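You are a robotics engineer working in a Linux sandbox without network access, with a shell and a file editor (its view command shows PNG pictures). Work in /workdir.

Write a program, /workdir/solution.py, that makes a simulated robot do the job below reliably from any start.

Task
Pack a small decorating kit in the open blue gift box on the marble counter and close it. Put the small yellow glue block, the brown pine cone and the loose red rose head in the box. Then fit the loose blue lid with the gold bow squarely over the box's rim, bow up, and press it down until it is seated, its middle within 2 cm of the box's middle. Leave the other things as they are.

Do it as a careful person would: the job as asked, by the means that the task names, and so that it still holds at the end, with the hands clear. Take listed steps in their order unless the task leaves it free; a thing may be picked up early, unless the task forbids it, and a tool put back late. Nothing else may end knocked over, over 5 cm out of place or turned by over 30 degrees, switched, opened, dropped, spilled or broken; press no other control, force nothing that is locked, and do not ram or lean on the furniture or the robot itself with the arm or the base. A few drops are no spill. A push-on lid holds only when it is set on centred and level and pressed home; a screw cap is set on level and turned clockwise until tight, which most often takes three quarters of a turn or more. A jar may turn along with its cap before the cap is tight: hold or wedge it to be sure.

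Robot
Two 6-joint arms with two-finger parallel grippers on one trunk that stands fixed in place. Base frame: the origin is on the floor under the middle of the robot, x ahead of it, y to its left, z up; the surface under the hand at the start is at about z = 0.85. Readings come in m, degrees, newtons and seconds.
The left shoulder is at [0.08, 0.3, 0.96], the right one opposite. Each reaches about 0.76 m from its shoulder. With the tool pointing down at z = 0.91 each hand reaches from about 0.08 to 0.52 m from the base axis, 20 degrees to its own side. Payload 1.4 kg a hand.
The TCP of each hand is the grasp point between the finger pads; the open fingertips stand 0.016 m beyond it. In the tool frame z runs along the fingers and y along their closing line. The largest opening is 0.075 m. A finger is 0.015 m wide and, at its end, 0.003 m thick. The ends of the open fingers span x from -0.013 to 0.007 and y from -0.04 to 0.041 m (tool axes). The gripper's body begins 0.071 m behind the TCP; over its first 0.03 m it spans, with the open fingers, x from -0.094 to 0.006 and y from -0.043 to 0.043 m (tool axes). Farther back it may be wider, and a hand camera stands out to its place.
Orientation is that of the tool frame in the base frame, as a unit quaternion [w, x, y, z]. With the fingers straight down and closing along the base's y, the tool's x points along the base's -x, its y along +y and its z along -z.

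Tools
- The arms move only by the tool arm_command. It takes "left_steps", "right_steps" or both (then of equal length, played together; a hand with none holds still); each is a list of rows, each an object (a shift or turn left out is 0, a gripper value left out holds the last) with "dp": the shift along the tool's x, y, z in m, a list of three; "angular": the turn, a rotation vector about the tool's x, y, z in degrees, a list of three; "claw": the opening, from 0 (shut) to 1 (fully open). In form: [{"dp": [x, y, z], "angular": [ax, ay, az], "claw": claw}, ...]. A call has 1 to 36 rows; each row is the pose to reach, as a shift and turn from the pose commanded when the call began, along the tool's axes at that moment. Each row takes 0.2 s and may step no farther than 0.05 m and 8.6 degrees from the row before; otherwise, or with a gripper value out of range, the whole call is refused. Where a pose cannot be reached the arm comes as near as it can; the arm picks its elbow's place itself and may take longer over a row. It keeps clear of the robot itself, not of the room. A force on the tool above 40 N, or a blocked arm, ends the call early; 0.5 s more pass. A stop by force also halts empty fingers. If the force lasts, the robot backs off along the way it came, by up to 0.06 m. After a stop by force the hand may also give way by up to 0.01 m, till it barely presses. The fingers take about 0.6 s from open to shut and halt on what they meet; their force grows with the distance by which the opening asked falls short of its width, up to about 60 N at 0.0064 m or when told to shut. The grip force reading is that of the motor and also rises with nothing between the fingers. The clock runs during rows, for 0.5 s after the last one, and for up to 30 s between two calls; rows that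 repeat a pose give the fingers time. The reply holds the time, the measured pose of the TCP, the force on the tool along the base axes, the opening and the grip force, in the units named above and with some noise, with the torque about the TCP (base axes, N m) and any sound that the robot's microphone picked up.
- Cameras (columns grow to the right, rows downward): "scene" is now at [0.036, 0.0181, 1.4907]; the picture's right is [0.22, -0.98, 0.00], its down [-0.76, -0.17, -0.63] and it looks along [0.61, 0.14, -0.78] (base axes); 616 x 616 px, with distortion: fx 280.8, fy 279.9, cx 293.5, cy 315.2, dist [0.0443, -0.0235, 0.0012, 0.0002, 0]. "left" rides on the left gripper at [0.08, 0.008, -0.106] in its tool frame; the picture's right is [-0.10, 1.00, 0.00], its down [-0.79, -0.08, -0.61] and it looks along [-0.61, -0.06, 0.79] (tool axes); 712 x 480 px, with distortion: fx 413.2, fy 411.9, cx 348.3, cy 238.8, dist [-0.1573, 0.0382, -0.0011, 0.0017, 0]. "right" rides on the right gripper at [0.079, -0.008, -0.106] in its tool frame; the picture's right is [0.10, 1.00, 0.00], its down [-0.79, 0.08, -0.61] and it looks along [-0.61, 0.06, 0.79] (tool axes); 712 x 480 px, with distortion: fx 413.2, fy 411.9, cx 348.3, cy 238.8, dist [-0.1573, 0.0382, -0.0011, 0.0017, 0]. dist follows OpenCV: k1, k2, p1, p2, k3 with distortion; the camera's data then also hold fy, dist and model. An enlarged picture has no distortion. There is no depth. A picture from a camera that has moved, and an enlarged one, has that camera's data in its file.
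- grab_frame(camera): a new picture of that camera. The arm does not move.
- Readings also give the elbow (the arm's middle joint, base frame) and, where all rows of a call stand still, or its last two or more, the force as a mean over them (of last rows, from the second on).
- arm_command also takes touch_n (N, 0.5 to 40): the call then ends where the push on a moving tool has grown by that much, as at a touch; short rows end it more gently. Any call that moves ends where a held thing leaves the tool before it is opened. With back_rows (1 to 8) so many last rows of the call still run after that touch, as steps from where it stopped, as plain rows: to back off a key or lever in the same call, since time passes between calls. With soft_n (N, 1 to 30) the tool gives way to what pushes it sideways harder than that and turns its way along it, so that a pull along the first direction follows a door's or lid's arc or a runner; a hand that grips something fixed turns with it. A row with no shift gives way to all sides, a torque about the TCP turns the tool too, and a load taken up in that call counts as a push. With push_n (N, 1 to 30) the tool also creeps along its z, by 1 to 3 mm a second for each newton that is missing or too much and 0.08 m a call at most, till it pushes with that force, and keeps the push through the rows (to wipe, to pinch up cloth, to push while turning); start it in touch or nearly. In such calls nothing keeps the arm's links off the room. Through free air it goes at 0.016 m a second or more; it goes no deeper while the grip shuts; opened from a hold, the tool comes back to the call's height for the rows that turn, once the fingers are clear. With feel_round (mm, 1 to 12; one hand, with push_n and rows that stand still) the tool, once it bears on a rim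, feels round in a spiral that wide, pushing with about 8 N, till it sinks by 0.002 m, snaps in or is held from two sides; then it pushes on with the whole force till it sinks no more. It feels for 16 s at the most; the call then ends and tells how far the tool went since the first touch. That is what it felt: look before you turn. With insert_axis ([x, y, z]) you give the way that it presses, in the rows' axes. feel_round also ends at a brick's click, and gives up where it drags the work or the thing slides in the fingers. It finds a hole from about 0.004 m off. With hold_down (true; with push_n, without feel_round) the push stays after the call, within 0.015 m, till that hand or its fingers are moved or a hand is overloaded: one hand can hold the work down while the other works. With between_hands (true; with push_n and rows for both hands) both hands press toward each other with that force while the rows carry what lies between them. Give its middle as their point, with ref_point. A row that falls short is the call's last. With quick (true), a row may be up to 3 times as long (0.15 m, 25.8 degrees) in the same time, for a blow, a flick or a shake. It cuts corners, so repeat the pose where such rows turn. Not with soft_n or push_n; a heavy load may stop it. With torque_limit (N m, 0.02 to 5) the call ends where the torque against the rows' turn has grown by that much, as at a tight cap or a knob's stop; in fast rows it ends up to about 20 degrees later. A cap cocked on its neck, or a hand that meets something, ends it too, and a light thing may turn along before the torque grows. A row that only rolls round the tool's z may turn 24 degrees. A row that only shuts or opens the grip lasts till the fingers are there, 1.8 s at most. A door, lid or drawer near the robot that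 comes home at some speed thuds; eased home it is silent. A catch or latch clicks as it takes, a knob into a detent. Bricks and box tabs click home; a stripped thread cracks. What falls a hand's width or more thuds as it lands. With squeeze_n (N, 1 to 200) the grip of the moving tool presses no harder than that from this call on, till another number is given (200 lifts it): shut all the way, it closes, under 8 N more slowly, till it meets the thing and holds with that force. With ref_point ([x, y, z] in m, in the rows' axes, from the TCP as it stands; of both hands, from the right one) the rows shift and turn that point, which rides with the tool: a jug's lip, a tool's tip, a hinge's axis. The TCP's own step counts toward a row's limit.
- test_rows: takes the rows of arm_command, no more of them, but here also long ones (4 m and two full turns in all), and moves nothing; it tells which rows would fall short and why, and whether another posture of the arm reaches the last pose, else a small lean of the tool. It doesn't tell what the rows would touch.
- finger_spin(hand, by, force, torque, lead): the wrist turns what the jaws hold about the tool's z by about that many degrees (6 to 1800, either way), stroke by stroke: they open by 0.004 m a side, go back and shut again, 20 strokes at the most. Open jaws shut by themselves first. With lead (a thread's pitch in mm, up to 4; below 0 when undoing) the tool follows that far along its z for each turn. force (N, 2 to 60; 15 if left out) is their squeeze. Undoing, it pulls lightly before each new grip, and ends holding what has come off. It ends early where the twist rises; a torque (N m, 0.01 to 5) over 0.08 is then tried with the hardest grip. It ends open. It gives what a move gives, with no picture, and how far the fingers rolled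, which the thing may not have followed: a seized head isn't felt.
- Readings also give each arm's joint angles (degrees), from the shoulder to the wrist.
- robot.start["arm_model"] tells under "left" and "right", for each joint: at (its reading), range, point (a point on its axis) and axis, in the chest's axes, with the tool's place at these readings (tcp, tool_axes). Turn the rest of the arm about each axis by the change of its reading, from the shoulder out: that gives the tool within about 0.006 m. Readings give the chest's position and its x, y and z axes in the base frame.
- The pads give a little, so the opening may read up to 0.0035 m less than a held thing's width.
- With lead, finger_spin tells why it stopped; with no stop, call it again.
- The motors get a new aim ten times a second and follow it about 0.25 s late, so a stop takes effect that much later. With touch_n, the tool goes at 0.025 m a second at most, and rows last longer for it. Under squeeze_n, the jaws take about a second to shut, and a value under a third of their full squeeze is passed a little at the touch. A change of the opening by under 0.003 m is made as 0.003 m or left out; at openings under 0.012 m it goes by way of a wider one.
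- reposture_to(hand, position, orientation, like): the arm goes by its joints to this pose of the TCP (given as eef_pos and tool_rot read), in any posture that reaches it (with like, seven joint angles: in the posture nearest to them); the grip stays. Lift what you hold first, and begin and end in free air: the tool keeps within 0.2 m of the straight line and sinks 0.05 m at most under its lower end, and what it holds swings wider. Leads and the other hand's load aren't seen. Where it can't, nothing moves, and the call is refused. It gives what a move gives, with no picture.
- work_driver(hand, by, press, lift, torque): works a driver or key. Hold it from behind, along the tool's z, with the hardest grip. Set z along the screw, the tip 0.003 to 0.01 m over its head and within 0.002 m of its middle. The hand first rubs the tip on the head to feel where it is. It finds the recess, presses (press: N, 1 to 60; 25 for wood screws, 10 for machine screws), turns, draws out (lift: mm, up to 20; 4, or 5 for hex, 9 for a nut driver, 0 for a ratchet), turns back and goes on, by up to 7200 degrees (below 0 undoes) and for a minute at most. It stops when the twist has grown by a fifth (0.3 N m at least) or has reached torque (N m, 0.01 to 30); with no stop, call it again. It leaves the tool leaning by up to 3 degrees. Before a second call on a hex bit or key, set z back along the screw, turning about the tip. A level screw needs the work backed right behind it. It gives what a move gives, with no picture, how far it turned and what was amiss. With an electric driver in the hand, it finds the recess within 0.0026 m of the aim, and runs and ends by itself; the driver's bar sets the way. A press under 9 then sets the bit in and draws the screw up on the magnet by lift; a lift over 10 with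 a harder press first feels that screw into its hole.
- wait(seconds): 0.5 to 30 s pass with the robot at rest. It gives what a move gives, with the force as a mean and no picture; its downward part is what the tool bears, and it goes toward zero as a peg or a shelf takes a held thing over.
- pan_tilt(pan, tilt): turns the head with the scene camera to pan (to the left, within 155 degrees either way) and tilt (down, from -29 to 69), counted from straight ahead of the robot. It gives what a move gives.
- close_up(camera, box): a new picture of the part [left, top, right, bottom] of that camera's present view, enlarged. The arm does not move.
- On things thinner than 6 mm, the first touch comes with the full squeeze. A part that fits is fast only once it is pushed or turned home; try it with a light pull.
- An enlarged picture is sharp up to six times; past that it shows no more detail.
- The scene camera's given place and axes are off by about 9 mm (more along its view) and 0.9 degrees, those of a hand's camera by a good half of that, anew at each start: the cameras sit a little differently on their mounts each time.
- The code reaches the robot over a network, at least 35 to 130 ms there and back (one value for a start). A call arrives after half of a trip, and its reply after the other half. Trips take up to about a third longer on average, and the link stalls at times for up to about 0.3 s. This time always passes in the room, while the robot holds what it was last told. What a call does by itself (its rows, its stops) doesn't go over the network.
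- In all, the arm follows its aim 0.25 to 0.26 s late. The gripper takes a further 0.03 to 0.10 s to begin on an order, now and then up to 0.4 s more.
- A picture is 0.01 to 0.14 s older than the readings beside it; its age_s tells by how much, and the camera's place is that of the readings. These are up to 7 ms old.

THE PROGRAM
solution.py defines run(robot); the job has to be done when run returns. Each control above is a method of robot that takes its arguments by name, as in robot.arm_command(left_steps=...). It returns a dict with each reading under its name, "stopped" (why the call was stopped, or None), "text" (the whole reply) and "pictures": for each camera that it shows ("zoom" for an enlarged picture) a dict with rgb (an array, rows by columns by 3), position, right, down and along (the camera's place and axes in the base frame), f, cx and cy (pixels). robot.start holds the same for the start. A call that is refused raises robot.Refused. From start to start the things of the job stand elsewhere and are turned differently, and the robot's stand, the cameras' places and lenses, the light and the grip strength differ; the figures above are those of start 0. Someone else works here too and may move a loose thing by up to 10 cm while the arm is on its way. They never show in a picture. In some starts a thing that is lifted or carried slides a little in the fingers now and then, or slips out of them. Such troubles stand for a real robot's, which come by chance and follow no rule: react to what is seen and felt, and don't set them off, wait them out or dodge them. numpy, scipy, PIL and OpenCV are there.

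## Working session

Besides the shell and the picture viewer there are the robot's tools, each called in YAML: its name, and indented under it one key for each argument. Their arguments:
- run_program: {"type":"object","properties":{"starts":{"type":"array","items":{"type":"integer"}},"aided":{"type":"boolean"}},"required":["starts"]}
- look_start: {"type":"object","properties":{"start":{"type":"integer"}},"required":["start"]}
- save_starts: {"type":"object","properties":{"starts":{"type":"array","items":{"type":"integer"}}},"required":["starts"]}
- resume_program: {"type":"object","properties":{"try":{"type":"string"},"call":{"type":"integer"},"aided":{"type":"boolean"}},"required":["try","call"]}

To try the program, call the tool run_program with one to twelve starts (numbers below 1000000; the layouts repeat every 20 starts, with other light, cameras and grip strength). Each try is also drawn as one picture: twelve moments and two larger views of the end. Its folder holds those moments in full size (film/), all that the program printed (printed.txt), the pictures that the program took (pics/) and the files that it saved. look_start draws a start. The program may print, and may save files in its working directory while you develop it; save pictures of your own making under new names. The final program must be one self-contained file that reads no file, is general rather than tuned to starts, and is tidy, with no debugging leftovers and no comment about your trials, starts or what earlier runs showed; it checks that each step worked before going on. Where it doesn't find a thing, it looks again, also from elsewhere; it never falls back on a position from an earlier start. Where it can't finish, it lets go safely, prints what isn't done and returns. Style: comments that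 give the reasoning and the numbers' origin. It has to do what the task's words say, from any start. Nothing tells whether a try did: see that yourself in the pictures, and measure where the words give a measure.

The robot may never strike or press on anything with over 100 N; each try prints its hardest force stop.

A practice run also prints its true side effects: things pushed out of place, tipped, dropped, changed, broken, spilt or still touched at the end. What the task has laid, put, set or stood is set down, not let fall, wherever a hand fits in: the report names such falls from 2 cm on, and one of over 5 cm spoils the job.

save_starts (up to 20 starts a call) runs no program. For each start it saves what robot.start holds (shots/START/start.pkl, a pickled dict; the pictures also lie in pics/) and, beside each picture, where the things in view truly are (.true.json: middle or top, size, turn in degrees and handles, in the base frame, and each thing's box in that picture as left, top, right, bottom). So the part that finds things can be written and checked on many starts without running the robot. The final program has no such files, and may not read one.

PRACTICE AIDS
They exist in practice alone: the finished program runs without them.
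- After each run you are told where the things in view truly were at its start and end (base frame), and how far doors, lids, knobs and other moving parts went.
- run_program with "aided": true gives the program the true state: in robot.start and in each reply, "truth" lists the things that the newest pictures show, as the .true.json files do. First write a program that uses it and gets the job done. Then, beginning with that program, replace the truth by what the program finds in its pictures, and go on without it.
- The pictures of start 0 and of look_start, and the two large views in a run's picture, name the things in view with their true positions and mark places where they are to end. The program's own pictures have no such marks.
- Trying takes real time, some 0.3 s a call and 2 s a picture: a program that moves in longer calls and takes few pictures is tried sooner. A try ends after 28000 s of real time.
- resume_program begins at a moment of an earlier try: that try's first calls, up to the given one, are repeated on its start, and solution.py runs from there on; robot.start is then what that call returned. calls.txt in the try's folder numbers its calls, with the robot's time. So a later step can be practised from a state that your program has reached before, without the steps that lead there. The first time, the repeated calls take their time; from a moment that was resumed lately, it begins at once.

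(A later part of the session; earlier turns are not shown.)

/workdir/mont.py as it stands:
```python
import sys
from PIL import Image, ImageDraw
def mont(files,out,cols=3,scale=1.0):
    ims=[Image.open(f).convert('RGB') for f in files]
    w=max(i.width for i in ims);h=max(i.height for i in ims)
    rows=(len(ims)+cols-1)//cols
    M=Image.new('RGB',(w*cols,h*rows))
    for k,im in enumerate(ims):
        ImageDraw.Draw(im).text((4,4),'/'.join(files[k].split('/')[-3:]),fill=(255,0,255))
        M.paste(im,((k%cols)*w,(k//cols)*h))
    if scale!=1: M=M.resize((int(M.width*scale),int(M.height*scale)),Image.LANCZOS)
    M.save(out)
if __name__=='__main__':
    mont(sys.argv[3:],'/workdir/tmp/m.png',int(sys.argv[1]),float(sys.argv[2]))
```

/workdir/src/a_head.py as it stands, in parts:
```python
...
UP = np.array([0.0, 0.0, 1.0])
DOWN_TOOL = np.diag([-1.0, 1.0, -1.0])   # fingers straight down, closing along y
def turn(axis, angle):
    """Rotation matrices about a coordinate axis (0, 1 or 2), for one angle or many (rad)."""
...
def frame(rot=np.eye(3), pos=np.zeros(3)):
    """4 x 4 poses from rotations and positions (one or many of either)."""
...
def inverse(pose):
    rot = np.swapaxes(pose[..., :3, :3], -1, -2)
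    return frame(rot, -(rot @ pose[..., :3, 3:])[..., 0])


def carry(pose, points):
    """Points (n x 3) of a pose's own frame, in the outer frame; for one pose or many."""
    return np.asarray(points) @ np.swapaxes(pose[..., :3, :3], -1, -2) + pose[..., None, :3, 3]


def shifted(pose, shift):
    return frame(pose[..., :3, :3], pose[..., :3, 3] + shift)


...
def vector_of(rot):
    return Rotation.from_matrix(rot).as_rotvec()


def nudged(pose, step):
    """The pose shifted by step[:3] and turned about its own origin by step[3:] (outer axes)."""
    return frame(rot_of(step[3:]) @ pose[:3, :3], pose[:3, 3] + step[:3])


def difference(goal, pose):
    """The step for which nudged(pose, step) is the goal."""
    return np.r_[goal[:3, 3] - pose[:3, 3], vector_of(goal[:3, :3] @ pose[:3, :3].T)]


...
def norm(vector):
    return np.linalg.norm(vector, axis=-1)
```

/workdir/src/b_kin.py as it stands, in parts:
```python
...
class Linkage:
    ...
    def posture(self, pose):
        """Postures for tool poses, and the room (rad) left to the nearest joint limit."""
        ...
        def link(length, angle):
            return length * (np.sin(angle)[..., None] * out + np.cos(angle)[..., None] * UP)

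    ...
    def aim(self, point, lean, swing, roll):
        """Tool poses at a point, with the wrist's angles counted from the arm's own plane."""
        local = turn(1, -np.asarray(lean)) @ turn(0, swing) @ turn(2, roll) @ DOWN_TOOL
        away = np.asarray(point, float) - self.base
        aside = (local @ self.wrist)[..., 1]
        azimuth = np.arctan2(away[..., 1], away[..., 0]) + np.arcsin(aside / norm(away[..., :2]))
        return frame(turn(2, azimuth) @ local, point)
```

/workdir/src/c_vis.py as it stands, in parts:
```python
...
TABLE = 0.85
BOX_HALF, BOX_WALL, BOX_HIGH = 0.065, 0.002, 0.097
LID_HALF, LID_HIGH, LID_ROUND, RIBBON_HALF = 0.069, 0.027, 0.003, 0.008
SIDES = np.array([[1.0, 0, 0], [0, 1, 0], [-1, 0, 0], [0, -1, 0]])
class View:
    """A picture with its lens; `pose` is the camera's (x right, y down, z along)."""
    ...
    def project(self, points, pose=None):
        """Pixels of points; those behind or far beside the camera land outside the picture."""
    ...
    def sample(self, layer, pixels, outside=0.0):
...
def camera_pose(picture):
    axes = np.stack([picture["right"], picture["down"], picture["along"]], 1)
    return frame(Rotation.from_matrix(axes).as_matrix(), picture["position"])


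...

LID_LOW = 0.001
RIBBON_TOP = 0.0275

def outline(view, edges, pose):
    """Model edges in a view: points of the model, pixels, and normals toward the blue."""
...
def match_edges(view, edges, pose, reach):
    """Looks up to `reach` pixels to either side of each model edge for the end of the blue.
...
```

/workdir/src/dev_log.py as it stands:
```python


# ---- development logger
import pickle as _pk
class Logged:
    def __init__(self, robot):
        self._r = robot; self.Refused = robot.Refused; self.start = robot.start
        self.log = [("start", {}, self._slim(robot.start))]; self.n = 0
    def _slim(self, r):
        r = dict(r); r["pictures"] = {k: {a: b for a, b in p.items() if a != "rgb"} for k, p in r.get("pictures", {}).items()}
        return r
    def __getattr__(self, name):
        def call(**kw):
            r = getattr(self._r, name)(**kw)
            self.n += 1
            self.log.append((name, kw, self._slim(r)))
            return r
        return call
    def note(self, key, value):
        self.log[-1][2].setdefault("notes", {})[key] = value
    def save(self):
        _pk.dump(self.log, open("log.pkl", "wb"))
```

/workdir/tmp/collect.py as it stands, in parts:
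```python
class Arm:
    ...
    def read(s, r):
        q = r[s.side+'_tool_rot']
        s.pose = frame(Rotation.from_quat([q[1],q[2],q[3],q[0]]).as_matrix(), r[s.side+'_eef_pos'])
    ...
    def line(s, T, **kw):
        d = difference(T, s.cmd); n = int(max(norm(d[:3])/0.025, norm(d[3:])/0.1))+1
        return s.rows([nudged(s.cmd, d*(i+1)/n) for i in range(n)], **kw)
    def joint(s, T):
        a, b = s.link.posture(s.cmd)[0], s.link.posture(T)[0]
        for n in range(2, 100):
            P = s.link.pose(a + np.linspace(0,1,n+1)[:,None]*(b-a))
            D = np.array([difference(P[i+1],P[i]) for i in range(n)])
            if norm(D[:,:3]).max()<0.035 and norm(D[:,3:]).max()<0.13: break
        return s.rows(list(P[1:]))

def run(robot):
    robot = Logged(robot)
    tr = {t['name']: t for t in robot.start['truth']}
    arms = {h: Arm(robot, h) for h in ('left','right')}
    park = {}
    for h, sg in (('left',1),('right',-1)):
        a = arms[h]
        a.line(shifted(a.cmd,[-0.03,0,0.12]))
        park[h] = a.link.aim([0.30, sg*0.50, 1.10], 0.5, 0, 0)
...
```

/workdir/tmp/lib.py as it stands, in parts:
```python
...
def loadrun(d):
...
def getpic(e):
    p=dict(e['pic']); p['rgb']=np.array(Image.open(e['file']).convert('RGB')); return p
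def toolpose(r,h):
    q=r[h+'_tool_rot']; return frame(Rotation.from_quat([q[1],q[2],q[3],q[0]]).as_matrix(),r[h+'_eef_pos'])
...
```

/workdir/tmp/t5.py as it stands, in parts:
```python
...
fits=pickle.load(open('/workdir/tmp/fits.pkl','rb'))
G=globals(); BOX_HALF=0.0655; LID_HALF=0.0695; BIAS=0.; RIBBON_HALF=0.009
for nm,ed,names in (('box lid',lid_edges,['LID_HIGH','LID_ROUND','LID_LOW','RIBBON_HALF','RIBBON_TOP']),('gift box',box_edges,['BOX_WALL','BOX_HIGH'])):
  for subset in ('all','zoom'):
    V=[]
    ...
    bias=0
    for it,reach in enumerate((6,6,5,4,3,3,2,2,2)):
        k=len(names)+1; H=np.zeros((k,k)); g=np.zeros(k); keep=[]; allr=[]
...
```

View /workdir/tmp/m.png

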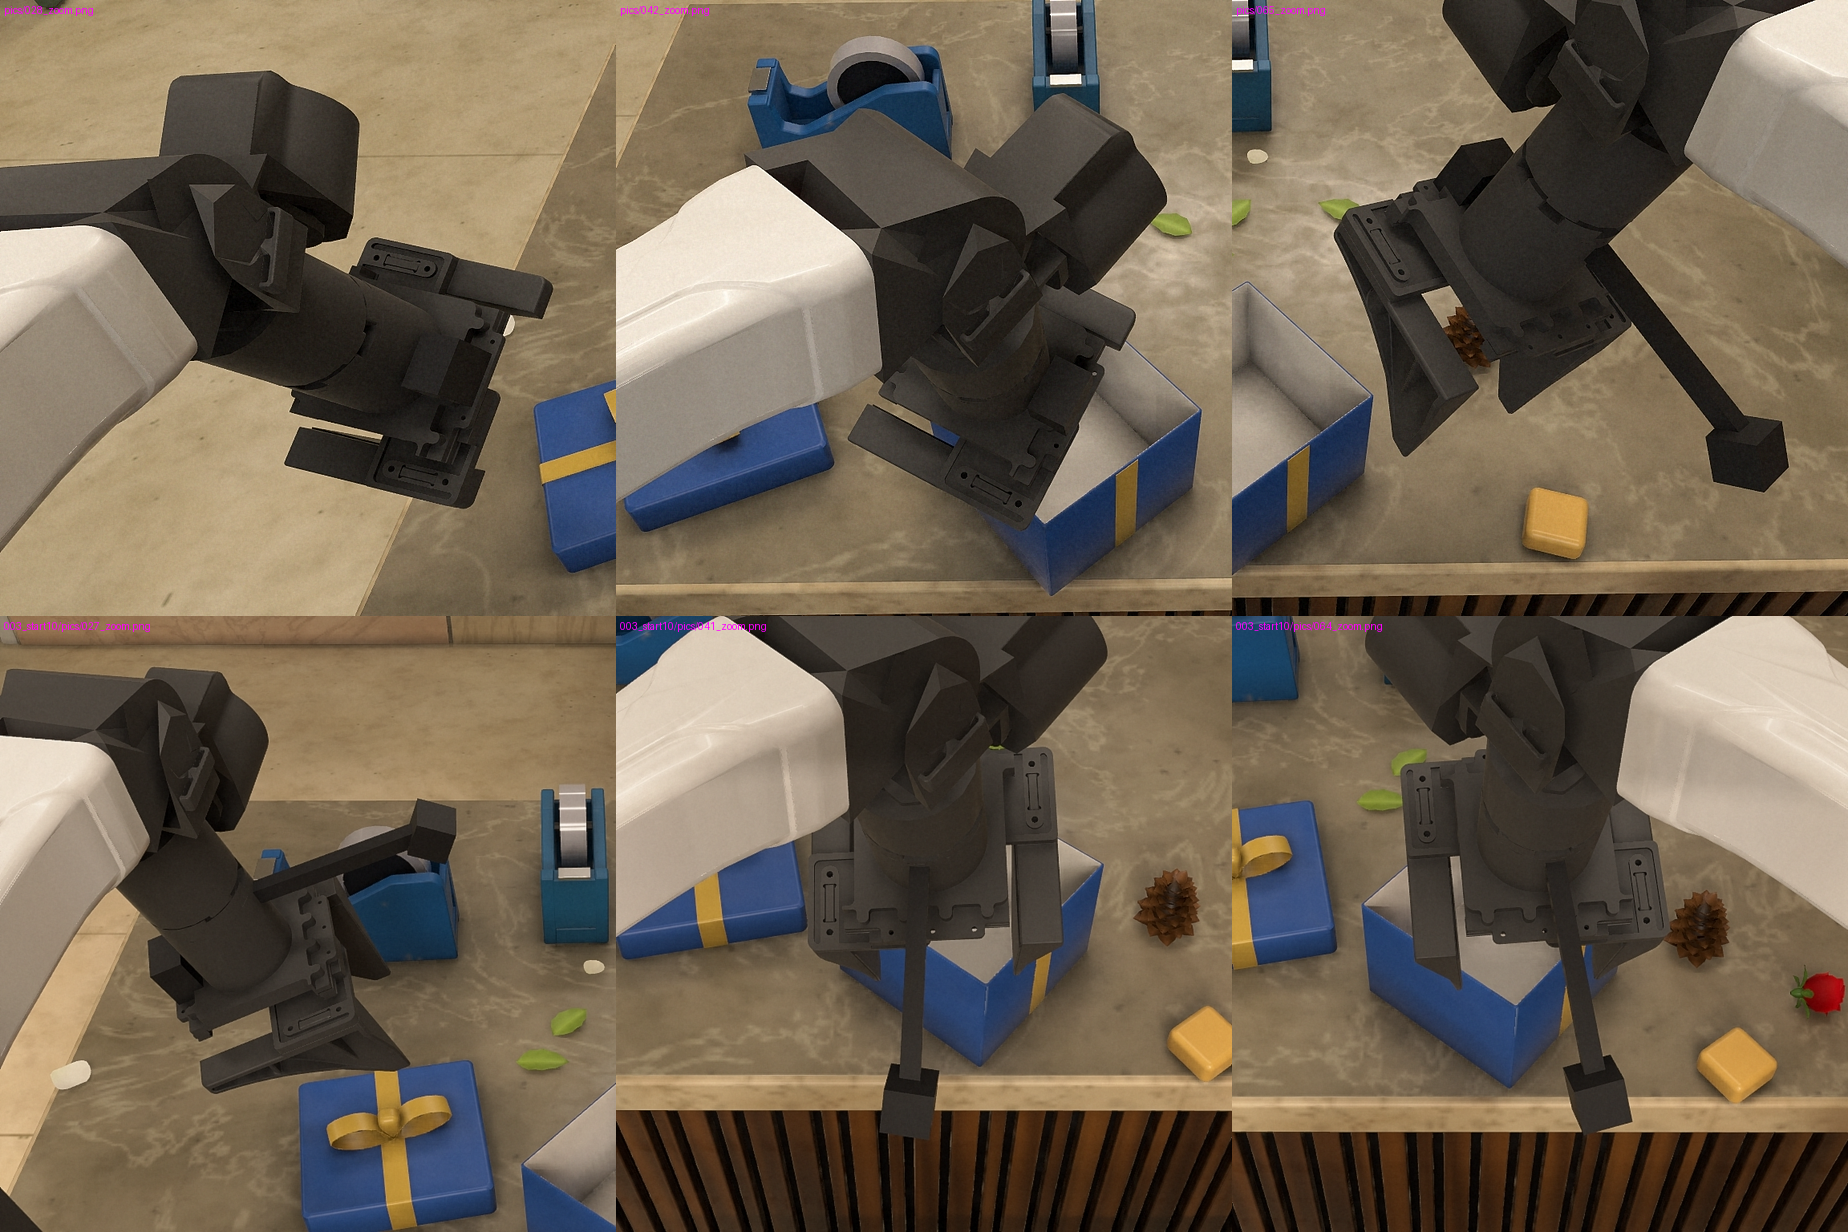

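```bash
cd /workdir
sed -i "s/for subset in ('all','zoom')/for subset in ('all',)/; s/\['LID_HIGH','LID_ROUND','LID_LOW','RIBBON_HALF','RIBBON_TOP'\]/['LID_HIGH','RIBBON_HALF','RIBBON_TOP']/; s/RIBBON_HALF=0.009/RIBBON_HALF=0.009; import sys; LID_ROUND=float(sys.argv[1]); LID_LOW=float(sys.argv[2]); LID_HIGH=0.03;RIBBON_TOP=0.0305/; s/enumerate((6,6,5,4,3,3,2,2,2))/enumerate((8,8,6,6,5,4,3,3,2,2,2))/" tmp/t5.py; python3 tmp/t5.py 0.004 0.004; python3 tmp/t5.py 0.004 0.001 | head -1;  python3 tmp/t5.py 0.006 0.001 | head -1; python3 tmp/t5.py 0.006 0.006 | head -1
```

```text
box lid all {'LID_HIGH': np.float64(33.78), 'RIBBON_HALF': np.float64(9.04), 'RIBBON_TOP': np.float64(33.2)} bias 0.1 [0.07 0.8 ]
gift box all {'BOX_WALL': np.float64(1.13), 'BOX_HIGH': np.float64(97.46)} bias -0.46 [0.2  0.47]
[('bottom', 21, 0.39), ('inner', 95, 0.41), ('outer', 47, 0.55), ('vert', 34, 0.26)]
[('bottom', 20, 0.49), ('inner', 68, 0.5), ('outer', 27, 0.97), ('vert', 35, 0.38)]
[('bottom', 9, 0.49), ('inner', 57, 0.49), ('outer', 46, 1.15), ('vert', 23, 0.37)]
box lid all {'LID_HIGH': np.float64(32.1), 'RIBBON_HALF': np.float64(9.09), 'RIBBON_TOP': np.float64(31.38)} bias 0.06 [0.08 0.83]
box lid all {'LID_HIGH': np.float64(32.81), 'RIBBON_HALF': np.float64(9.1), 'RIBBON_TOP': np.float64(31.08)} bias 0.03 [0.08 0.85]
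box lid all {'LID_HIGH': np.float64(36.32), 'RIBBON_HALF': np.float64(9.09), 'RIBBON_TOP': np.float64(34.52)} bias 0.05 [0.08 0.86]
```

```bash
cd /workdir; cat > tmp/t8.py <<'EOF'
exec(open('/workdir/tmp/lib.py').read())
TIP=np.array([0.005,0.00125,0.014])
def find_tip(view,tool,sign,width,dbg=None):
    tip,root=view.project(carry(tool,[[TIP[0],sign*(width/2+TIP[1]),TIP[2]],[0.0,sign*(width/2+0.004),-0.035]]))
    light=cv2.GaussianBlur(view.rgb.max(2),(0,0),0.8)
    u,v=np.round(root).astype(int)
    dark=np.percentile(light[v-15:v+15,u-15:u+15],70)
    u0,v0=np.round(tip).astype(int)-50
    back=np.median(light[v0:v0+40,u0+20:u0+80])
    mask=(light<(dark+back)/2)&(view.blue<0.9)
    mask[:v0]=False; mask[:,:min(u0,u-20)]=False; mask[:,max(u0+100,u+20):]=False
    labels=cv2.connectedComponents(cv2.morphologyEx(mask.astype(np.uint8),cv2.MORPH_OPEN,np.ones((3,3))))[1]
    if not labels[v,u] or back<1.5*dark: return None
    rows,cols=np.nonzero(labels==labels[v,u]); top=rows.min()
    w=[(rows==top+k).sum() for k in (5,15,30,45)]
    return np.array([cols[rows<top+8].mean(),top]),w,dark,back
for s in (0,10,17):
    log,pics=loadrun(f'/workdir/runs/003_start{s}'); st=log[0][2]
    for h in ('left','right'):
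        eye=inverse(toolpose(st,h))@camera_pose(st['pictures'][h])
        for e in pics:
            if e['cam']!=h or (s!=17 and e['state'][h+'_width']<.07): continue
            v=View(getpic(e)); tool=v.told@inverse(eye); w=e['state'][h+'_width']
            o=[find_tip(v,tool,sg,w) for sg in(-1,1)]
            if s==17 or h=='left' and s==0: print(s,h,w,*[None if x is None else (x[0].round(1).tolist(),[int(k) for k in x[1]],int(x[2]),int(x[3])) for x in o])
pts=[]
for s in range(20):
    if s==3: continue
    st=pickle.load(open(f'/workdir/shots/{s}/start.pkl','rb'))
    for h in ('left','right'):
        v=View(st['pictures'][h]); tool=toolpose(st,h); o=[find_tip(v,tool,sg,.075) for sg in(-1,1)]
        if any(x is None or x[1][0]>20 or x[1][2]>45 for x in o): continue
        r=least_squares(lambda p:np.r_[[v.project(carry(tool,[p+[0,sg*(.0375+TIP[1]),0]]))[0]-x[0] for sg,x in zip((-1,1),o)]].ravel(),TIP)
        pts.append(r.x*1000)
print(len(pts),np.mean(pts,0),np.std(pts,0), [(round(pickle.load(open(f'/workdir/shots/{s}/start.pkl','rb'))['pictures']['left']['f'])) for s in range(20) if s!=3])
EOF
python3 tmp/t8.py
```

```text
0 left 0.075 ([178.1, 194.0], [6, 23, 46, 65], 46, 113) ([453.6, 187.0], [13, 21, 32, 42], 52, 152)
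0 left 0.075 ([233.2, 205.0], [12, 23, 35, 46], 40, 145) ([446.0, 182.0], [14, 22, 28, 38], 38, 130)
0 left 0.075 ([233.3, 205.0], [13, 23, 37, 47], 43, 141) ([453.5, 186.0], [12, 19, 32, 41], 58, 132)
0 left 0.0749 ([233.2, 205.0], [13, 28, 52, 63], 39, 108) ([453.4, 187.0], [12, 20, 31, 42], 44, 133)
0 left 0.0749 ([233.3, 205.0], [13, 23, 35, 47], 39, 142) ([453.8, 187.0], [13, 20, 32, 41], 50, 142)
0 left 0.0749 ([233.4, 205.0], [13, 23, 35, 47], 45, 140) ([452.9, 186.0], [11, 20, 31, 40], 51, 162)
0 left 0.0749 ([233.3, 204.0], [13, 23, 36, 46], 59, 137) ([453.3, 187.0], [12, 47, 79, 69], 55, 159)
0 left 0.0749 ([233.4, 205.0], [13, 24, 36, 55], 31, 137) ([453.2, 187.0], [12, 20, 31, 41], 44, 122)
0 left 0.0749 ([179.1, 160.0], [8, 18, 32, 45], 53, 97) ([453.4, 187.0], [12, 19, 31, 55], 55, 132)
0 left 0.0749 ([233.4, 204.0], [12, 37, 35, 46], 33, 139) ([423.9, 138.0], [15, 11, 12, 3], 46, 125)
17 left 0.075 ([181.9, 197.0], [11, 23, 33, 57], 48, 142) ([461.7, 189.0], [15, 36, 48, 42], 57, 160)
17 left 0.075 ([182.1, 199.0], [8, 26, 34, 59], 42, 141) ([450.0, 189.0], [12, 20, 41, 58], 55, 155)
17 left 0.075 ([227.0, 207.0], [13, 23, 37, 49], 46, 155) ([424.1, 137.0], [8, 7, 5, 3], 58, 126)
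17 left 0.038 ([277.2, 203.0], [11, 21, 31, 40], 54, 147) ([396.7, 194.0], [11, 16, 23, 29], 59, 129)
17 left 0.0 ([336.0, 198.0], [13, 21, 30, 40], 52, 136) ([336.0, 198.0], [13, 21, 30, 40], 56, 134)
17 left 0.075 ([227.2, 206.0], [14, 23, 36, 47], 43, 125) ([450.1, 189.0], [13, 20, 32, 41], 62, 173)
17 left 0.075 ([227.2, 207.0], [12, 22, 38, 47], 47, 128) ([450.3, 189.0], [12, 20, 39, 52], 63, 157)
17 left 0.075 ([227.2, 207.0], [13, 23, 37, 47], 49, 151) ([450.4, 189.0], [12, 21, 32, 41], 60, 158)
17 left 0.075 None ([450.3, 189.0], [12, 19, 32, 41], 65, 162)
17 left 0.075 ([251.2, 156.0], [11, 10, 11, 10], 63, 97) ([450.3, 189.0], [12, 19, 32, 45], 67, 161)
17 left 0.075 ([226.9, 207.0], [13, 23, 36, 46], 45, 132) ([450.5, 189.0], [12, 21, 31, 41], 47, 149)
17 left 0.075 ([227.2, 207.0], [13, 23, 35, 47], 50, 124) ([450.4, 189.0], [12, 20, 31, 41], 49, 142)
17 right 0.075 ([197.6, 172.0], [4, 17, 31, 39], 54, 183) ([462.9, 174.0], [6, 8, 12, 21], 80, 143)
17 right 0.075 ([213.1, 158.0], [6, 5, 14, 27], 52, 171) ([444.8, 159.0], [4, 6, 7, 9], 59, 170)
17 right 0.075 ([238.3, 145.0], [5, 5, 5, 20], 59, 151) ([447.7, 205.0], [13, 23, 35, 46], 66, 195)
17 right 0.038 ([269.1, 190.0], [12, 19, 28, 38], 73, 199) ([393.8, 200.0], [11, 18, 28, 37], 67, 222)
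17 right 0.0 ([331.5, 193.0], [14, 22, 35, 44], 65, 218) ([331.5, 193.0], [14, 22, 35, 44], 67, 216)
17 right 0.075 ([242.7, 142.0], [5, 5, 5, 19], 66, 148) ([447.9, 205.0], [13, 23, 35, 46], 67, 208)
17 right 0.075 ([212.1, 184.0], [15, 23, 41, 62], 58, 171) ([448.3, 206.0], [14, 23, 34, 44], 60, 165)
17 right 0.075 ([213.4, 184.0], [13, 23, 37, 67], 57, 195) ([447.7, 205.0], [13, 22, 36, 44], 66, 167)
17 right 0.075 ([213.3, 184.0], [13, 23, 61, 50], 55, 185) ([448.1, 206.0], [14, 23, 34, 46], 63, 155)
17 right 0.075 ([166.1, 152.0], [5, 8, 7, 31], 50, 220) ([471.8, 159.0], [9, 9, 10, 12], 74, 150)
17 [ 8.4  -2.01 13.1 ] [ 4.49  3.26 10.67] [413, 413, 413, 413, 413, 413, 413, 413, 413, 413, 413, 413, 413, 413, 413, 413, 413, 413, 413]
```

```bash
cd /workdir; cat > tmp/t8.py <<'EOF'
exec(open('/workdir/tmp/lib.py').read())
TIP=np.array([0.005,0.00125,0.014])
def find_tip(view,tool,sign,width,dbg=None):
    tip,root=view.project(carry(tool,[[TIP[0],sign*(width/2+TIP[1]),TIP[2]],[0.0,sign*(width/2+0.004),-0.035]]))
    light=cv2.GaussianBlur(view.rgb.sum(2)/3+3*np.maximum(view.cool+5,0),(0,0),0.8)
    u,v=np.round(root).astype(int)
    dark=np.percentile(light[v-15:v+15,u-15:u+15],70)
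    u0,v0=np.round(tip).astype(int)-50
    back=min(np.median(light[v0:v0+40,u0+20:u0+80]),3*dark)
    mask=(light<(dark+back)/2)
    mask[:v0]=False; mask[:,:min(u0,u-20)]=False; mask[:,max(u0+100,u+20):]=False
    labels=cv2.connectedComponents(cv2.morphologyEx(mask.astype(np.uint8),cv2.MORPH_OPEN,np.ones((5,5))))[1]
    if not labels[v,u] or back<1.5*dark: return None
    rows,cols=np.nonzero(labels==labels[v,u]); top=rows.min()
    w=np.array([(rows==top+k).sum() for k in (5,15,30)])
    if (abs(w-[12.5,21.5,33.5])>[3,4,6]).any(): return None
    return np.array([cols[rows<top+8].mean(),top])
for s in (0,10,17):
    log,pics=loadrun(f'/workdir/runs/003_start{s}'); st=log[0][2]
    for h in ('left','right'):
        eye=inverse(toolpose(st,h))@camera_pose(st['pictures'][h]); O=[]
        for e in pics:
            if e['cam']!=h or (e['state'][h+'_width']<.07): continue
            v=View(getpic(e)); tool=v.told@inverse(eye); w=e['state'][h+'_width']
            o=[find_tip(v,tool,sg,w) for sg in(-1,1)]
            O.append(np.concatenate([x if x is not None else [np.nan]*2 for x in o]))
        print(s,h,np.nanmedian(O,0),np.nanstd(O,0),np.isnan(O).sum(0),len(O))
pts=[]
for s in range(20):
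    if s==3: continue
    st=pickle.load(open(f'/workdir/shots/{s}/start.pkl','rb'))
    for h in ('left','right'):
        v=View(st['pictures'][h]); tool=toolpose(st,h); o=[find_tip(v,tool,sg,.075) for sg in(-1,1)]
        if any(x is None for x in o): continue
        r=least_squares(lambda p:np.r_[[v.project(carry(tool,[p+[0,sg*(.0375+TIP[1]),0]]))[0]-x for sg,x in zip((-1,1),o)]].ravel(),TIP)
        pts.append(r.x*1000)
print(len(pts),np.mean(pts,0),np.std(pts,0))
EOF
python3 tmp/t8.py
```

```text
0 left [233.28 205.   453.71 187.  ] [18.64 15.18  0.51  0.96] [3 3 1 1] 10
0 right [235.18 172.   475.04 193.  ] [0.23 0.76 0.21 0.49] [1 1 1 1] 8
10 left [227.98 205.   444.22 187.  ] [0.35 0.69 0.67 0.69] [4 4 4 4] 10
10 right [242.2 181.  469.1 199.5] [0.34 1.55 0.22 0.9 ] [3 3 2 2] 8
17 left [227.09 208.   450.46 189.  ] [0.48 1.69 0.35 0.48] [3 3 2 2] 10
17 right [212.87 185.   448.34 205.5 ] [0.69 0.63 0.41 0.83] [3 3 4 4] 8
8 [ 7.45 -2.82 10.71] [4.5  2.81 3.45]
```

```bash
cd /workdir; python3 - <<'EOF'
s=open('src/c_vis.py').read()
s=s.replace("0.065, 0.002, 0.097","0.0654, 0.0016, 0.097").replace("0.069, 0.027, 0.003, 0.008","0.0695, 0.032, 0.005, 0.009").replace("LID_LOW = 0.001","LID_LOW = 0.0015").replace("RIBBON_TOP = 0.0275","RIBBON_TOP = 0.031")
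s+='''

def jacobian(function, size, step=1e-5):
    value = function(np.zeros(size))
    return value, np.stack([(function(step * unit) - value) / step for unit in np.eye(size)], -1)


def slide(view, edges, pose, reach):
    """A rough fit: slides and rolls the model's outline over the picture by up to `reach` pixels."""
    points, pixels, normals = outline(view, edges, pose)
    free = 1 - view.hidden
    shifts = np.stack(np.meshgrid(*[np.linspace(-reach, reach, 41)] * 2), -1).reshape(-1, 1, 2)
    gap, middle = (1 + reach / 20) * normals[::2], pixels.mean(0)
    best, goal = -np.inf, pixels
    for roll in np.radians([0, -3, 3, -6, 6]):
        rolled = (pixels - middle) @ turn(2, roll)[:2, :2].T + middle
        at = rolled[::2] + shifts
        score = (view.sample(view.blue, at + gap) - view.sample(view.blue, at - gap))
        score = (score * view.sample(free, at)).sum(1)
        if score.max() > best:
            best, goal = score.max(), rolled + shifts[score.argmax()]
    step = least_squares(lambda x: np.r_[(view.project(carry(nudged(pose, x), points)) - goal)
                                         .ravel() / 20, x[:3] / 0.01, x[3:] / 0.02], np.zeros(6)).x
    return nudged(pose, step)


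class Fit:
    """A model's pose refined on the edges in a view.

    `share` is the part of the edges in view that the picture bears out, `count` their number,
    `weight` the information matrix of the pose (for nudged steps).
    """

    def __init__(self, view, edges, pose, reach=12, spread=(0.01, 0.05)):
        guess, prior = pose, np.repeat(spread, 3) ** -2.0
        self.pose, self.share, self.count, self.weight = pose, 0.0, 0, np.zeros((6, 6))
        for reach in (reach, reach * 0.7, reach * 0.5, max(reach / 3, 3), 3, 2, 2):
            points, found, normals, total = match_edges(view, edges, pose, reach)
            if len(points) < 12:
                return
            for _ in range(4):
                miss, slope = jacobian(lambda x: np.sum(
                    (view.project(carry(nudged(pose, x), points)) - found) * normals, 1), 6)
                trust = 1 / (1 + (3 * miss / reach) ** 2) / max(reach / 3, 1) ** 2
                weight = slope.T @ (slope * trust[:, None])
                pose = nudged(pose, -np.linalg.solve(
                    weight + np.diag(prior), slope.T @ (trust * miss) + prior * difference(pose, guess)))
        self.pose, self.weight = pose, weight
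        self.count = int(np.sum(abs(miss) < 1))
        self.share = self.count / total


TIP = np.array([0.005, 0.00125, 0.015])


def find_tip(view, tool, sign, width):
    """The pixel of one fingertip, or None where something dark behind it spoils its outline."""
    tip, root = view.project(carry(tool, [[TIP[0], sign * (width / 2 + TIP[1]), TIP[2]],
                                          [0.0, sign * (width / 2 + 0.004), -0.035]]))
    light = cv2.GaussianBlur(view.rgb.mean(2) + 3 * np.maximum(view.cool + 5, 0), (0, 0), 0.8)
    (u, v), (left, top) = np.round(root).astype(int), np.round(tip).astype(int) - 50
    dark = np.percentile(light[v - 15:v + 15, u - 15:u + 15], 70)
    back = min(np.median(light[top:top + 40, left + 20:left + 80]), 3 * dark)
    mask = np.zeros(light.shape, np.uint8)
    window = np.s_[top:, min(left, u - 20):max(left + 100, u + 20)]
    mask[window] = light[window] < (dark + back) / 2
    labels = cv2.connectedComponents(cv2.morphologyEx(mask, cv2.MORPH_OPEN, np.ones((5, 5))))[1]
    if not labels[v, u] or back < 1.5 * dark:
        return None
    rows, columns = np.nonzero(labels == labels[v, u])
    rows_down = rows - rows.min()
    widths = np.array([np.sum(rows_down == k) for k in (5, 15, 30)])
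    if np.any(abs(widths - [12.5, 21.5, 33.5]) > [3, 4, 6]):
        return None
    return np.array([columns[rows_down < 8].mean(), rows.min()])


# Sections of a finger: z, least x, thickness.
FINGER = np.array([[0.016, -0.008, 0.003], [0.0, -0.015, 0.006], [-0.02, -0.028, 0.012],
                   [-0.04, -0.046, 0.018], [-0.055, -0.09, 0.023], [-0.075, -0.094, 0.023]])


def hide_gripper(view, tool, width):
    """Marks the part of a view that a gripper covers."""
    mask = np.zeros(view.hidden.shape, np.uint8)
    pieces = [[[x, y, z] for x in (-0.094, 0.006) for y in (-0.06, 0, 0.06) for z in (-0.062, -0.1)]]
    for sign in (-1, 1):
        for k in range(len(FINGER) - 1):
            pieces.append([[x, sign * (width / 2 + y), z] for z, least, thick in FINGER[k:k + 2]
                           for x in (least, 0.006) for y in (0, thick)])
    for piece in pieces:
        cv2.fillConvexPoly(mask, cv2.convexHull(view.project(carry(tool, piece)).astype(np.int32)), 1)
    view.hidden = np.maximum(view.hidden, cv2.dilate(mask, np.ones((9, 9))))
'''
open('src/c_vis.py','w').write(s)
s=open('tmp/collect.py').read()
open('tmp/armdev.py','w').write(s[:s.index('def run(')]+'''
def look(a):
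    r=a.robot.grab_frame(camera=a.side); v=View(r['pictures'][a.side]); tool=v.told@inverse(a.eye); a.pose=tool
    if not hasattr(a,'tips'): a.tips={-1:[],1:[]}; a.cal=a.eye; a.width=0.075
    if a.width>0.07:
        for sg in (-1,1):
            t=find_tip(v,tool,sg,0.075)
            if t is not None: a.tips[sg].append(t)
        if a.tips[1] and a.tips[-1]:
            px=np.array([np.median(a.tips[sg],0) for sg in (-1,1)]); P=np.array([[TIP[0],sg*(.0375+TIP[1]),TIP[2]] for sg in (-1,1)])
            x=least_squares(lambda x:np.r_[(v.project(P,nudged(a.eye,x))-px).ravel()/0.5,x[:3]/.003,x[3:]/.005],np.zeros(6)).x
            a.cal=nudged(a.eye,x); print('cal',a.side,(x[:3]*1000).round(1),np.degrees(x[3:]).round(2))
    v.pose=tool@a.cal; hide_gripper(v,tool,a.width)
    return v
def settle(a,T,n=3,**kw):
    for k in range(n):
        d=difference(T,a.pose); print('  settle',(d[:3]*1000).round(1),np.degrees(d[3:]).round(1))
        if norm(d[:3])<0.001: break
        r=a.rows([nudged(a.cmd,d)]*2,**kw)
    d=difference(T,a.pose); print('  settled',(d[:3]*1000).round(1),np.degrees(d[3:]).round(1))
def zoom(robot,P,w):
    pic=robot.grab_frame(camera='scene')['pictures']['scene']
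    u,v=View(pic).project(P)
    return robot.close_up(camera='scene',box=[int(u-w),int(v-w),int(u+w),int(v+w)])
def truepose(t): return frame(turn(2,np.radians(t['yaw'])),[t['centre'][0],t['centre'][1],0.85])
def aimcam(a,eyepos,tgt,rolls):
    best=None; rng=np.random.default_rng(0)
    z=np.array(tgt)-eyepos; z/=norm(z); x=np.cross(z,UP); x/=norm(x)
    for ro in rolls:
        T=frame(np.stack([x,np.cross(z,x),z],1)@turn(2,ro)@turn(0,-0.2),eyepos)@inverse(a.eye)
        po,room=a.link.posture(T)
        if best is None or room>best[0]: best=(room,T,po)
    print('aimcam',best[0],np.degrees(best[2]).round(0),best[1][:3,3].round(3)); return best[1]
''')
EOF
cat > tmp/exp.py <<'EOF'
def run(robot):
    np.set_printoptions(suppress=True,linewidth=200,precision=3)
    robot = Logged(robot)
    tr = {t['name']: t for t in robot.start['truth']}
    L,R=Arm(robot,'left'),Arm(robot,'right')
    for a in (L,R): a.line(shifted(a.cmd,[-0.02,0,0.11])); look(a)
    lid=truepose(tr['box lid'])@frame(turn(2,np.pi/2))
    robot.pan_tilt(pan=10,tilt=50)
    # low views
    for eye in ([0.31,0.24,0.895],[0.33,0.35,0.885]):
        T=aimcam(L,np.array(eye),[0.483,0.289,0.875],[np.pi]); L.joint(shifted(T,[0,0,0.03])); L.line(T); v=look(L); robot.close_up(camera='left',box=[200,60,500,260]); L.line(shifted(T,[0,0,0.05]))
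    G=lid@frame(turn(2,-np.pi/2)@turn(1,-0.35)@DOWN_TOOL,[0,0,0.049])
    print(L.link.posture(G))
    rel=inverse(lid)@G
    L.joint(shifted(G,[-0.03,0,0.06]))
    for k,up in enumerate((0.025,0.0,0.0)):
        v=look(L); f=Fit(v,lid_edges,slide(v,lid_edges,lid,60) if k==0 else lid); lid=f.pose
        print('fit',f.share,f.count,lid[:3,3],np.degrees(vector_of(lid[:3,:3])))
        T=shifted(lid@rel,[0,0,up]); L.line(nudged(L.cmd,difference(T,L.pose))); settle(L,T)
    v=look(L); print('before',(inverse(Fit(v,lid_edges,lid).pose)@L.pose))
    r=L.rows([L.cmd]*2,claw=0.0); print(r['text']); L.width=r['left_width']
    v=look(L); f=Fit(v,lid_edges,lid); print('gripped',f.share,f.count,inverse(f.pose)@L.pose); held=inverse(L.pose)@f.pose
    r=L.line(shifted(L.cmd,[0,0,0.08])); print(r['text'][:250])
    v=look(L); f=Fit(v,lid_edges,L.pose@held); print('lifted',f.share,f.count,inverse(f.pose)@L.pose)
    L.joint(L.link.aim([0.42,0.12,1.10],0.9,-0.5,0.0))
    v=look(L); f=Fit(v,lid_edges,L.pose@held); print('tilted',f.share,f.count,inverse(f.pose)@L.pose)
    zoom(robot,f.pose[:3,3],70)
    c=f.pose[:3,3]
    R.joint(aimcam(R,np.array([0.40,-0.16,1.03]),c,np.linspace(-3.1,3.1,32))); v=look(R)
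    u,w=v.project(c); robot.close_up(camera='right',box=[int(u-150),max(0,int(w-120)),int(u+150),int(w+120)])
    robot.save()
EOF
cat src/a_head.py src/b_kin.py src/c_vis.py src/dev_log.py tmp/armdev.py tmp/exp.py > solution.py
```

```text
(no output)
```

run_program:
  starts: [0]
  aided: true

```text
start 0: the program ran to its end; ended at 37 s after 42 calls; force stops 0; side effects: gift box lid is still touched; picture: runs/004_start0/film.png
truly, at the start (base frame, m): glue block middle [0.378, -0.189, 0.861], turned -106.0 degrees; gift box middle [0.434, 0.029, 0.898], turned -51.0 degrees; pine cone middle [0.533, -0.15, 0.878], turned 80.0 degrees; rose head middle [0.575, -0.233, 0.867], turned 114.0 degrees; box lid middle [0.483, 0.289, 0.876], turned 22.0 degrees; fern bunch middle [0.52, -0.582, 0.894], turned -90.0 degrees; rose petal middle [0.622, 0.453, 0.852], turned -100.0 degrees; fallen leaf middle [0.691, -0.059, 0.852], turned 60.0 degrees; fallen leaf middle [0.639, 0.057, 0.852], turned -90.0 degrees; fallen leaf middle [0.69, 0.035, 0.852], turned -40.0 degrees
truly, at the end (base frame, m): glue block middle [0.378, -0.189, 0.861], turned -106.0 degrees; gift box middle [0.431, 0.104, 0.899], turned -52.0 degrees; rose head middle [0.575, -0.233, 0.867], turned 114.0 degrees; box lid middle [0.427, 0.117, 1.061], turned -36.0 degrees; fallen leaf middle [0.691, -0.059, 0.852], turned 60.0 degrees; fallen leaf middle [0.69, 0.035, 0.852], turned -40.0 degrees; blue tape dispenser roll middle [0.806, 0.205, 0.921], turned to -0.0 degrees (shut 0.0, open 360.0); tape dispenser middle [0.804, 0.228, 0.893], turned -86.0 degrees; rose petal middle [0.622, 0.453, 0.852], turned -100.0 degrees
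truly, parts that move: blue tape dispenser roll turns from 0 (shut) to 360 (open) degrees: -0 at the start, -0 to -0 on the way, -0 at the end
6] [-0.1  0.2 -0.2]
  settled [-1.  -0.5  1.2] [-0.2  0.  -0.3]
cal left [0.3 1.9 0.2] [-0.08  0.01  0.04]
fit 0.6276595744680851 59 [0.493 0.29  0.853] [ -3.406  -2.506 113.273]
  settle [ 0.  -0.3 -3.4] [0.  0.2 0.1]
  settle [-0.7 -0.  -1.8] [-0.   0.3  0.1]
  settle [0.  0.3 0.2] [0.  0.1 0.1]
  settled [0.  0.3 0.2] [0.  0.1 0.1]
cal left [0.2 1.9 0.1] [-0.13  0.01  0.12]
fit 0.6436781609195402 56 [0.491 0.29  0.853] [ -3.144  -2.572 113.42 ]
  settle [-1.5  0.  -0. ] [0.2 0.3 0.3]
  settle [-1.1  0.3  0.1] [ 0.1  0.3 -0.1]
  settle [-1.1  0.4 -0. ] [ 0.1  0.3 -0.1]
  settled [-0.6  0.3 -0. ] [ 0.2  0.2 -0.1]
cal left [ 0.2  2.  -0.3] [-0.23  0.    0.28]
before [[-0.008  1.    -0.003 -0.001]
 [ 0.939  0.007 -0.345 -0.001]
 [-0.345 -0.006 -0.939  0.049]
 [ 0.     0.     0.     1.   ]]
t: 28.3
left_eef_pos: [0.4893, 0.2886, 0.9022]
left_tool_rot: [0.201, -0.205, 0.958, 0.031]
left_force: [1.3, -0.1, 2.4]
left_mean force: [0.18, 0.5, 1.92]
left_ft_torque: [-0.19, 0.16, 0.0]
left_width: 0.0168
left_gripper_force: 59.7
left_joint angles: [2.6, 25.1, 0.0, 92.0, 41.2, 99.1, 25.0]
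left_elbow: [0.1921, 0.2939, 1.199]
right_eef_pos: [0.3782, -0.3012, 0.9902]
right_tool_rot: [-0.004, 0.0, 1.0, 0.002]
right_force: [0.5, -0.3, -0.6]
right_mean force: [0.85, -0.27, -1.11]
right_ft_torque: [-0.01, -0.02, 0.0]
right_width: 0.075
right_gripper_force: 0.1
right_joint angles: [-0.3, 20.5, 0.0, 78.0, 81.9, 89.8, -0.3]
right_elbow: [0.173, -0.3009, 1.2069]
left joints allow a turn about the tool's z of: [150.0, -90.0]
chest position: [-0.0, 0.0001, 0.96]
chest axes: [[1.0, 0.0, 0.0], [0.0, 1.0, 0.0], [0.0, 0.0, 1.0]]
head pan, tilt: [10.0, 50.1]
gripped 0.8068181818181818 71 [[-0.138  0.99   0.035  0.   ]
 [ 0.931  0.142 -0.338  0.001]
 [-0.339 -0.014 -0.941  0.049]
 [ 0.     0.     0.     1.   ]]
t: 29.7
left_eef_pos: [0.482, 0.2894, 0.9673]
left_tool_rot: [0.177, -0.202, 0.962, 0.037]
left_force: [-2.8, 0.3, -3.6]
left_ft_torque: [-0.05, -0.08, 0.0]
left_width: 0.0167
left_gripper_force: 59.9
left_joint angles: [2.6, 24.5, 0.0, 77.4, 59.1, 9
lifted 0.8202247191011236 73 [[-0.165  0.986  0.01   0.001]
 [ 0.917  0.157 -0.366 -0.001]
 [-0.363 -0.051 -0.931  0.05 ]
 [ 0.     0.     0.     1.   ]]
tilted 0.6292134831460674 56 [[-0.165  0.986  0.011  0.001]
 [ 0.917  0.158 -0.367 -0.001]
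 [-0.364 -0.051 -0.93   0.05 ]
 [ 0.     0.     0.     1.   ]]
aimcam 0.6051255524184765 [ 34. -12. 115.  81.  25.  58.] [ 0.396 -0.029  1.054]
cal right [-8.8  0.   6.7] [-0.02 -0.09  0.1 ]
```

```bash
cd /workdir/runs/004_start0; head -30 printed.txt; ls pics/*.png | tr '\n' ' ';  python3 /workdir/mont.py 3 0.9 $(ls pics/*.png | grep -v scene | grep -v 000 | sed -n '3,6p;10,20p')
```

```text
cal right [-8.9 -0.   6.5] [ 0.07 -0.1  -0.06]
aimcam 0.5582573121258756 [-11.  -3. 126.  54.  22.  21.] [0.438 0.276 0.905]
aimcam 0.5716187763443301 [ 10.   2. 130.  56. -27. -12.] [0.453 0.301 0.902]
(array([-0.042,  0.469,  1.791,  0.321,  0.142,  0.402]), np.float64(0.7461401767985802))
cal left [0.2 1.8 0.3] [-0.17  0.01  0.2 ]
fit 0.7358490566037735 78 [0.495 0.292 0.855] [ -3.102  -2.536 113.085]
  settle [ 1.9  1.4 -0.4] [ 0.4 -0.6  0.5]
  settle [-1.2 -0.5 -0.6] [-0.2  0.2 -0.2]
  settle [-1.6 -0.2 -0.6] [-0.1  0.2 -0.2]
  settled [-1.  -0.5  1.2] [-0.2  0.  -0.3]
cal left [0.3 1.9 0.2] [-0.08  0.01  0.04]
fit 0.6276595744680851 59 [0.493 0.29  0.853] [ -3.406  -2.506 113.273]
  settle [ 0.  -0.3 -3.4] [0.  0.2 0.1]
  settle [-0.7 -0.  -1.8] [-0.   0.3  0.1]
  settle [0.  0.3 0.2] [0.  0.1 0.1]
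  settled [0.  0.3 0.2] [0.  0.1 0.1]
cal left [0.2 1.9 0.1] [-0.13  0.01  0.12]
fit 0.6436781609195402 56 [0.491 0.29  0.853] [ -3.144  -2.572 113.42 ]
  settle [-1.5  0.  -0. ] [0.2 0.3 0.3]
  settle [-1.1  0.3  0.1] [ 0.1  0.3 -0.1]
  settle [-1.1  0.4 -0. ] [ 0.1  0.3 -0.1]
  settled [-0.6  0.3 -0. ] [ 0.2  0.2 -0.1]
cal left [ 0.2  2.  -0.3] [-0.23  0.    0.28]
before [[-0.008  1.    -0.003 -0.001]
 [ 0.939  0.007 -0.345 -0.001]
 [-0.345 -0.006 -0.939  0.049]
 [ 0.     0.     0.     1.   ]]
t: 28.3
left_eef_pos: [0.4893, 0.2886, 0.9022]
left_tool_rot: [0.201, -0.205, 0.958, 0.031]
pics/000_left.png pics/000_right.png pics/000_scene.png pics/002_left.png pics/004_right.png pics/009_left.png pics/010_zoom.png pics/014_left.png pics/016_zoom.png pics/019_left.png pics/025_left.png pics/030_left.png pics/035_left.png pics/038_left.png pics/040_left.png pics/042_left.png pics/043_scene.png pics/044_zoom.png pics/046_right.png pics/047_zoom.png 
```

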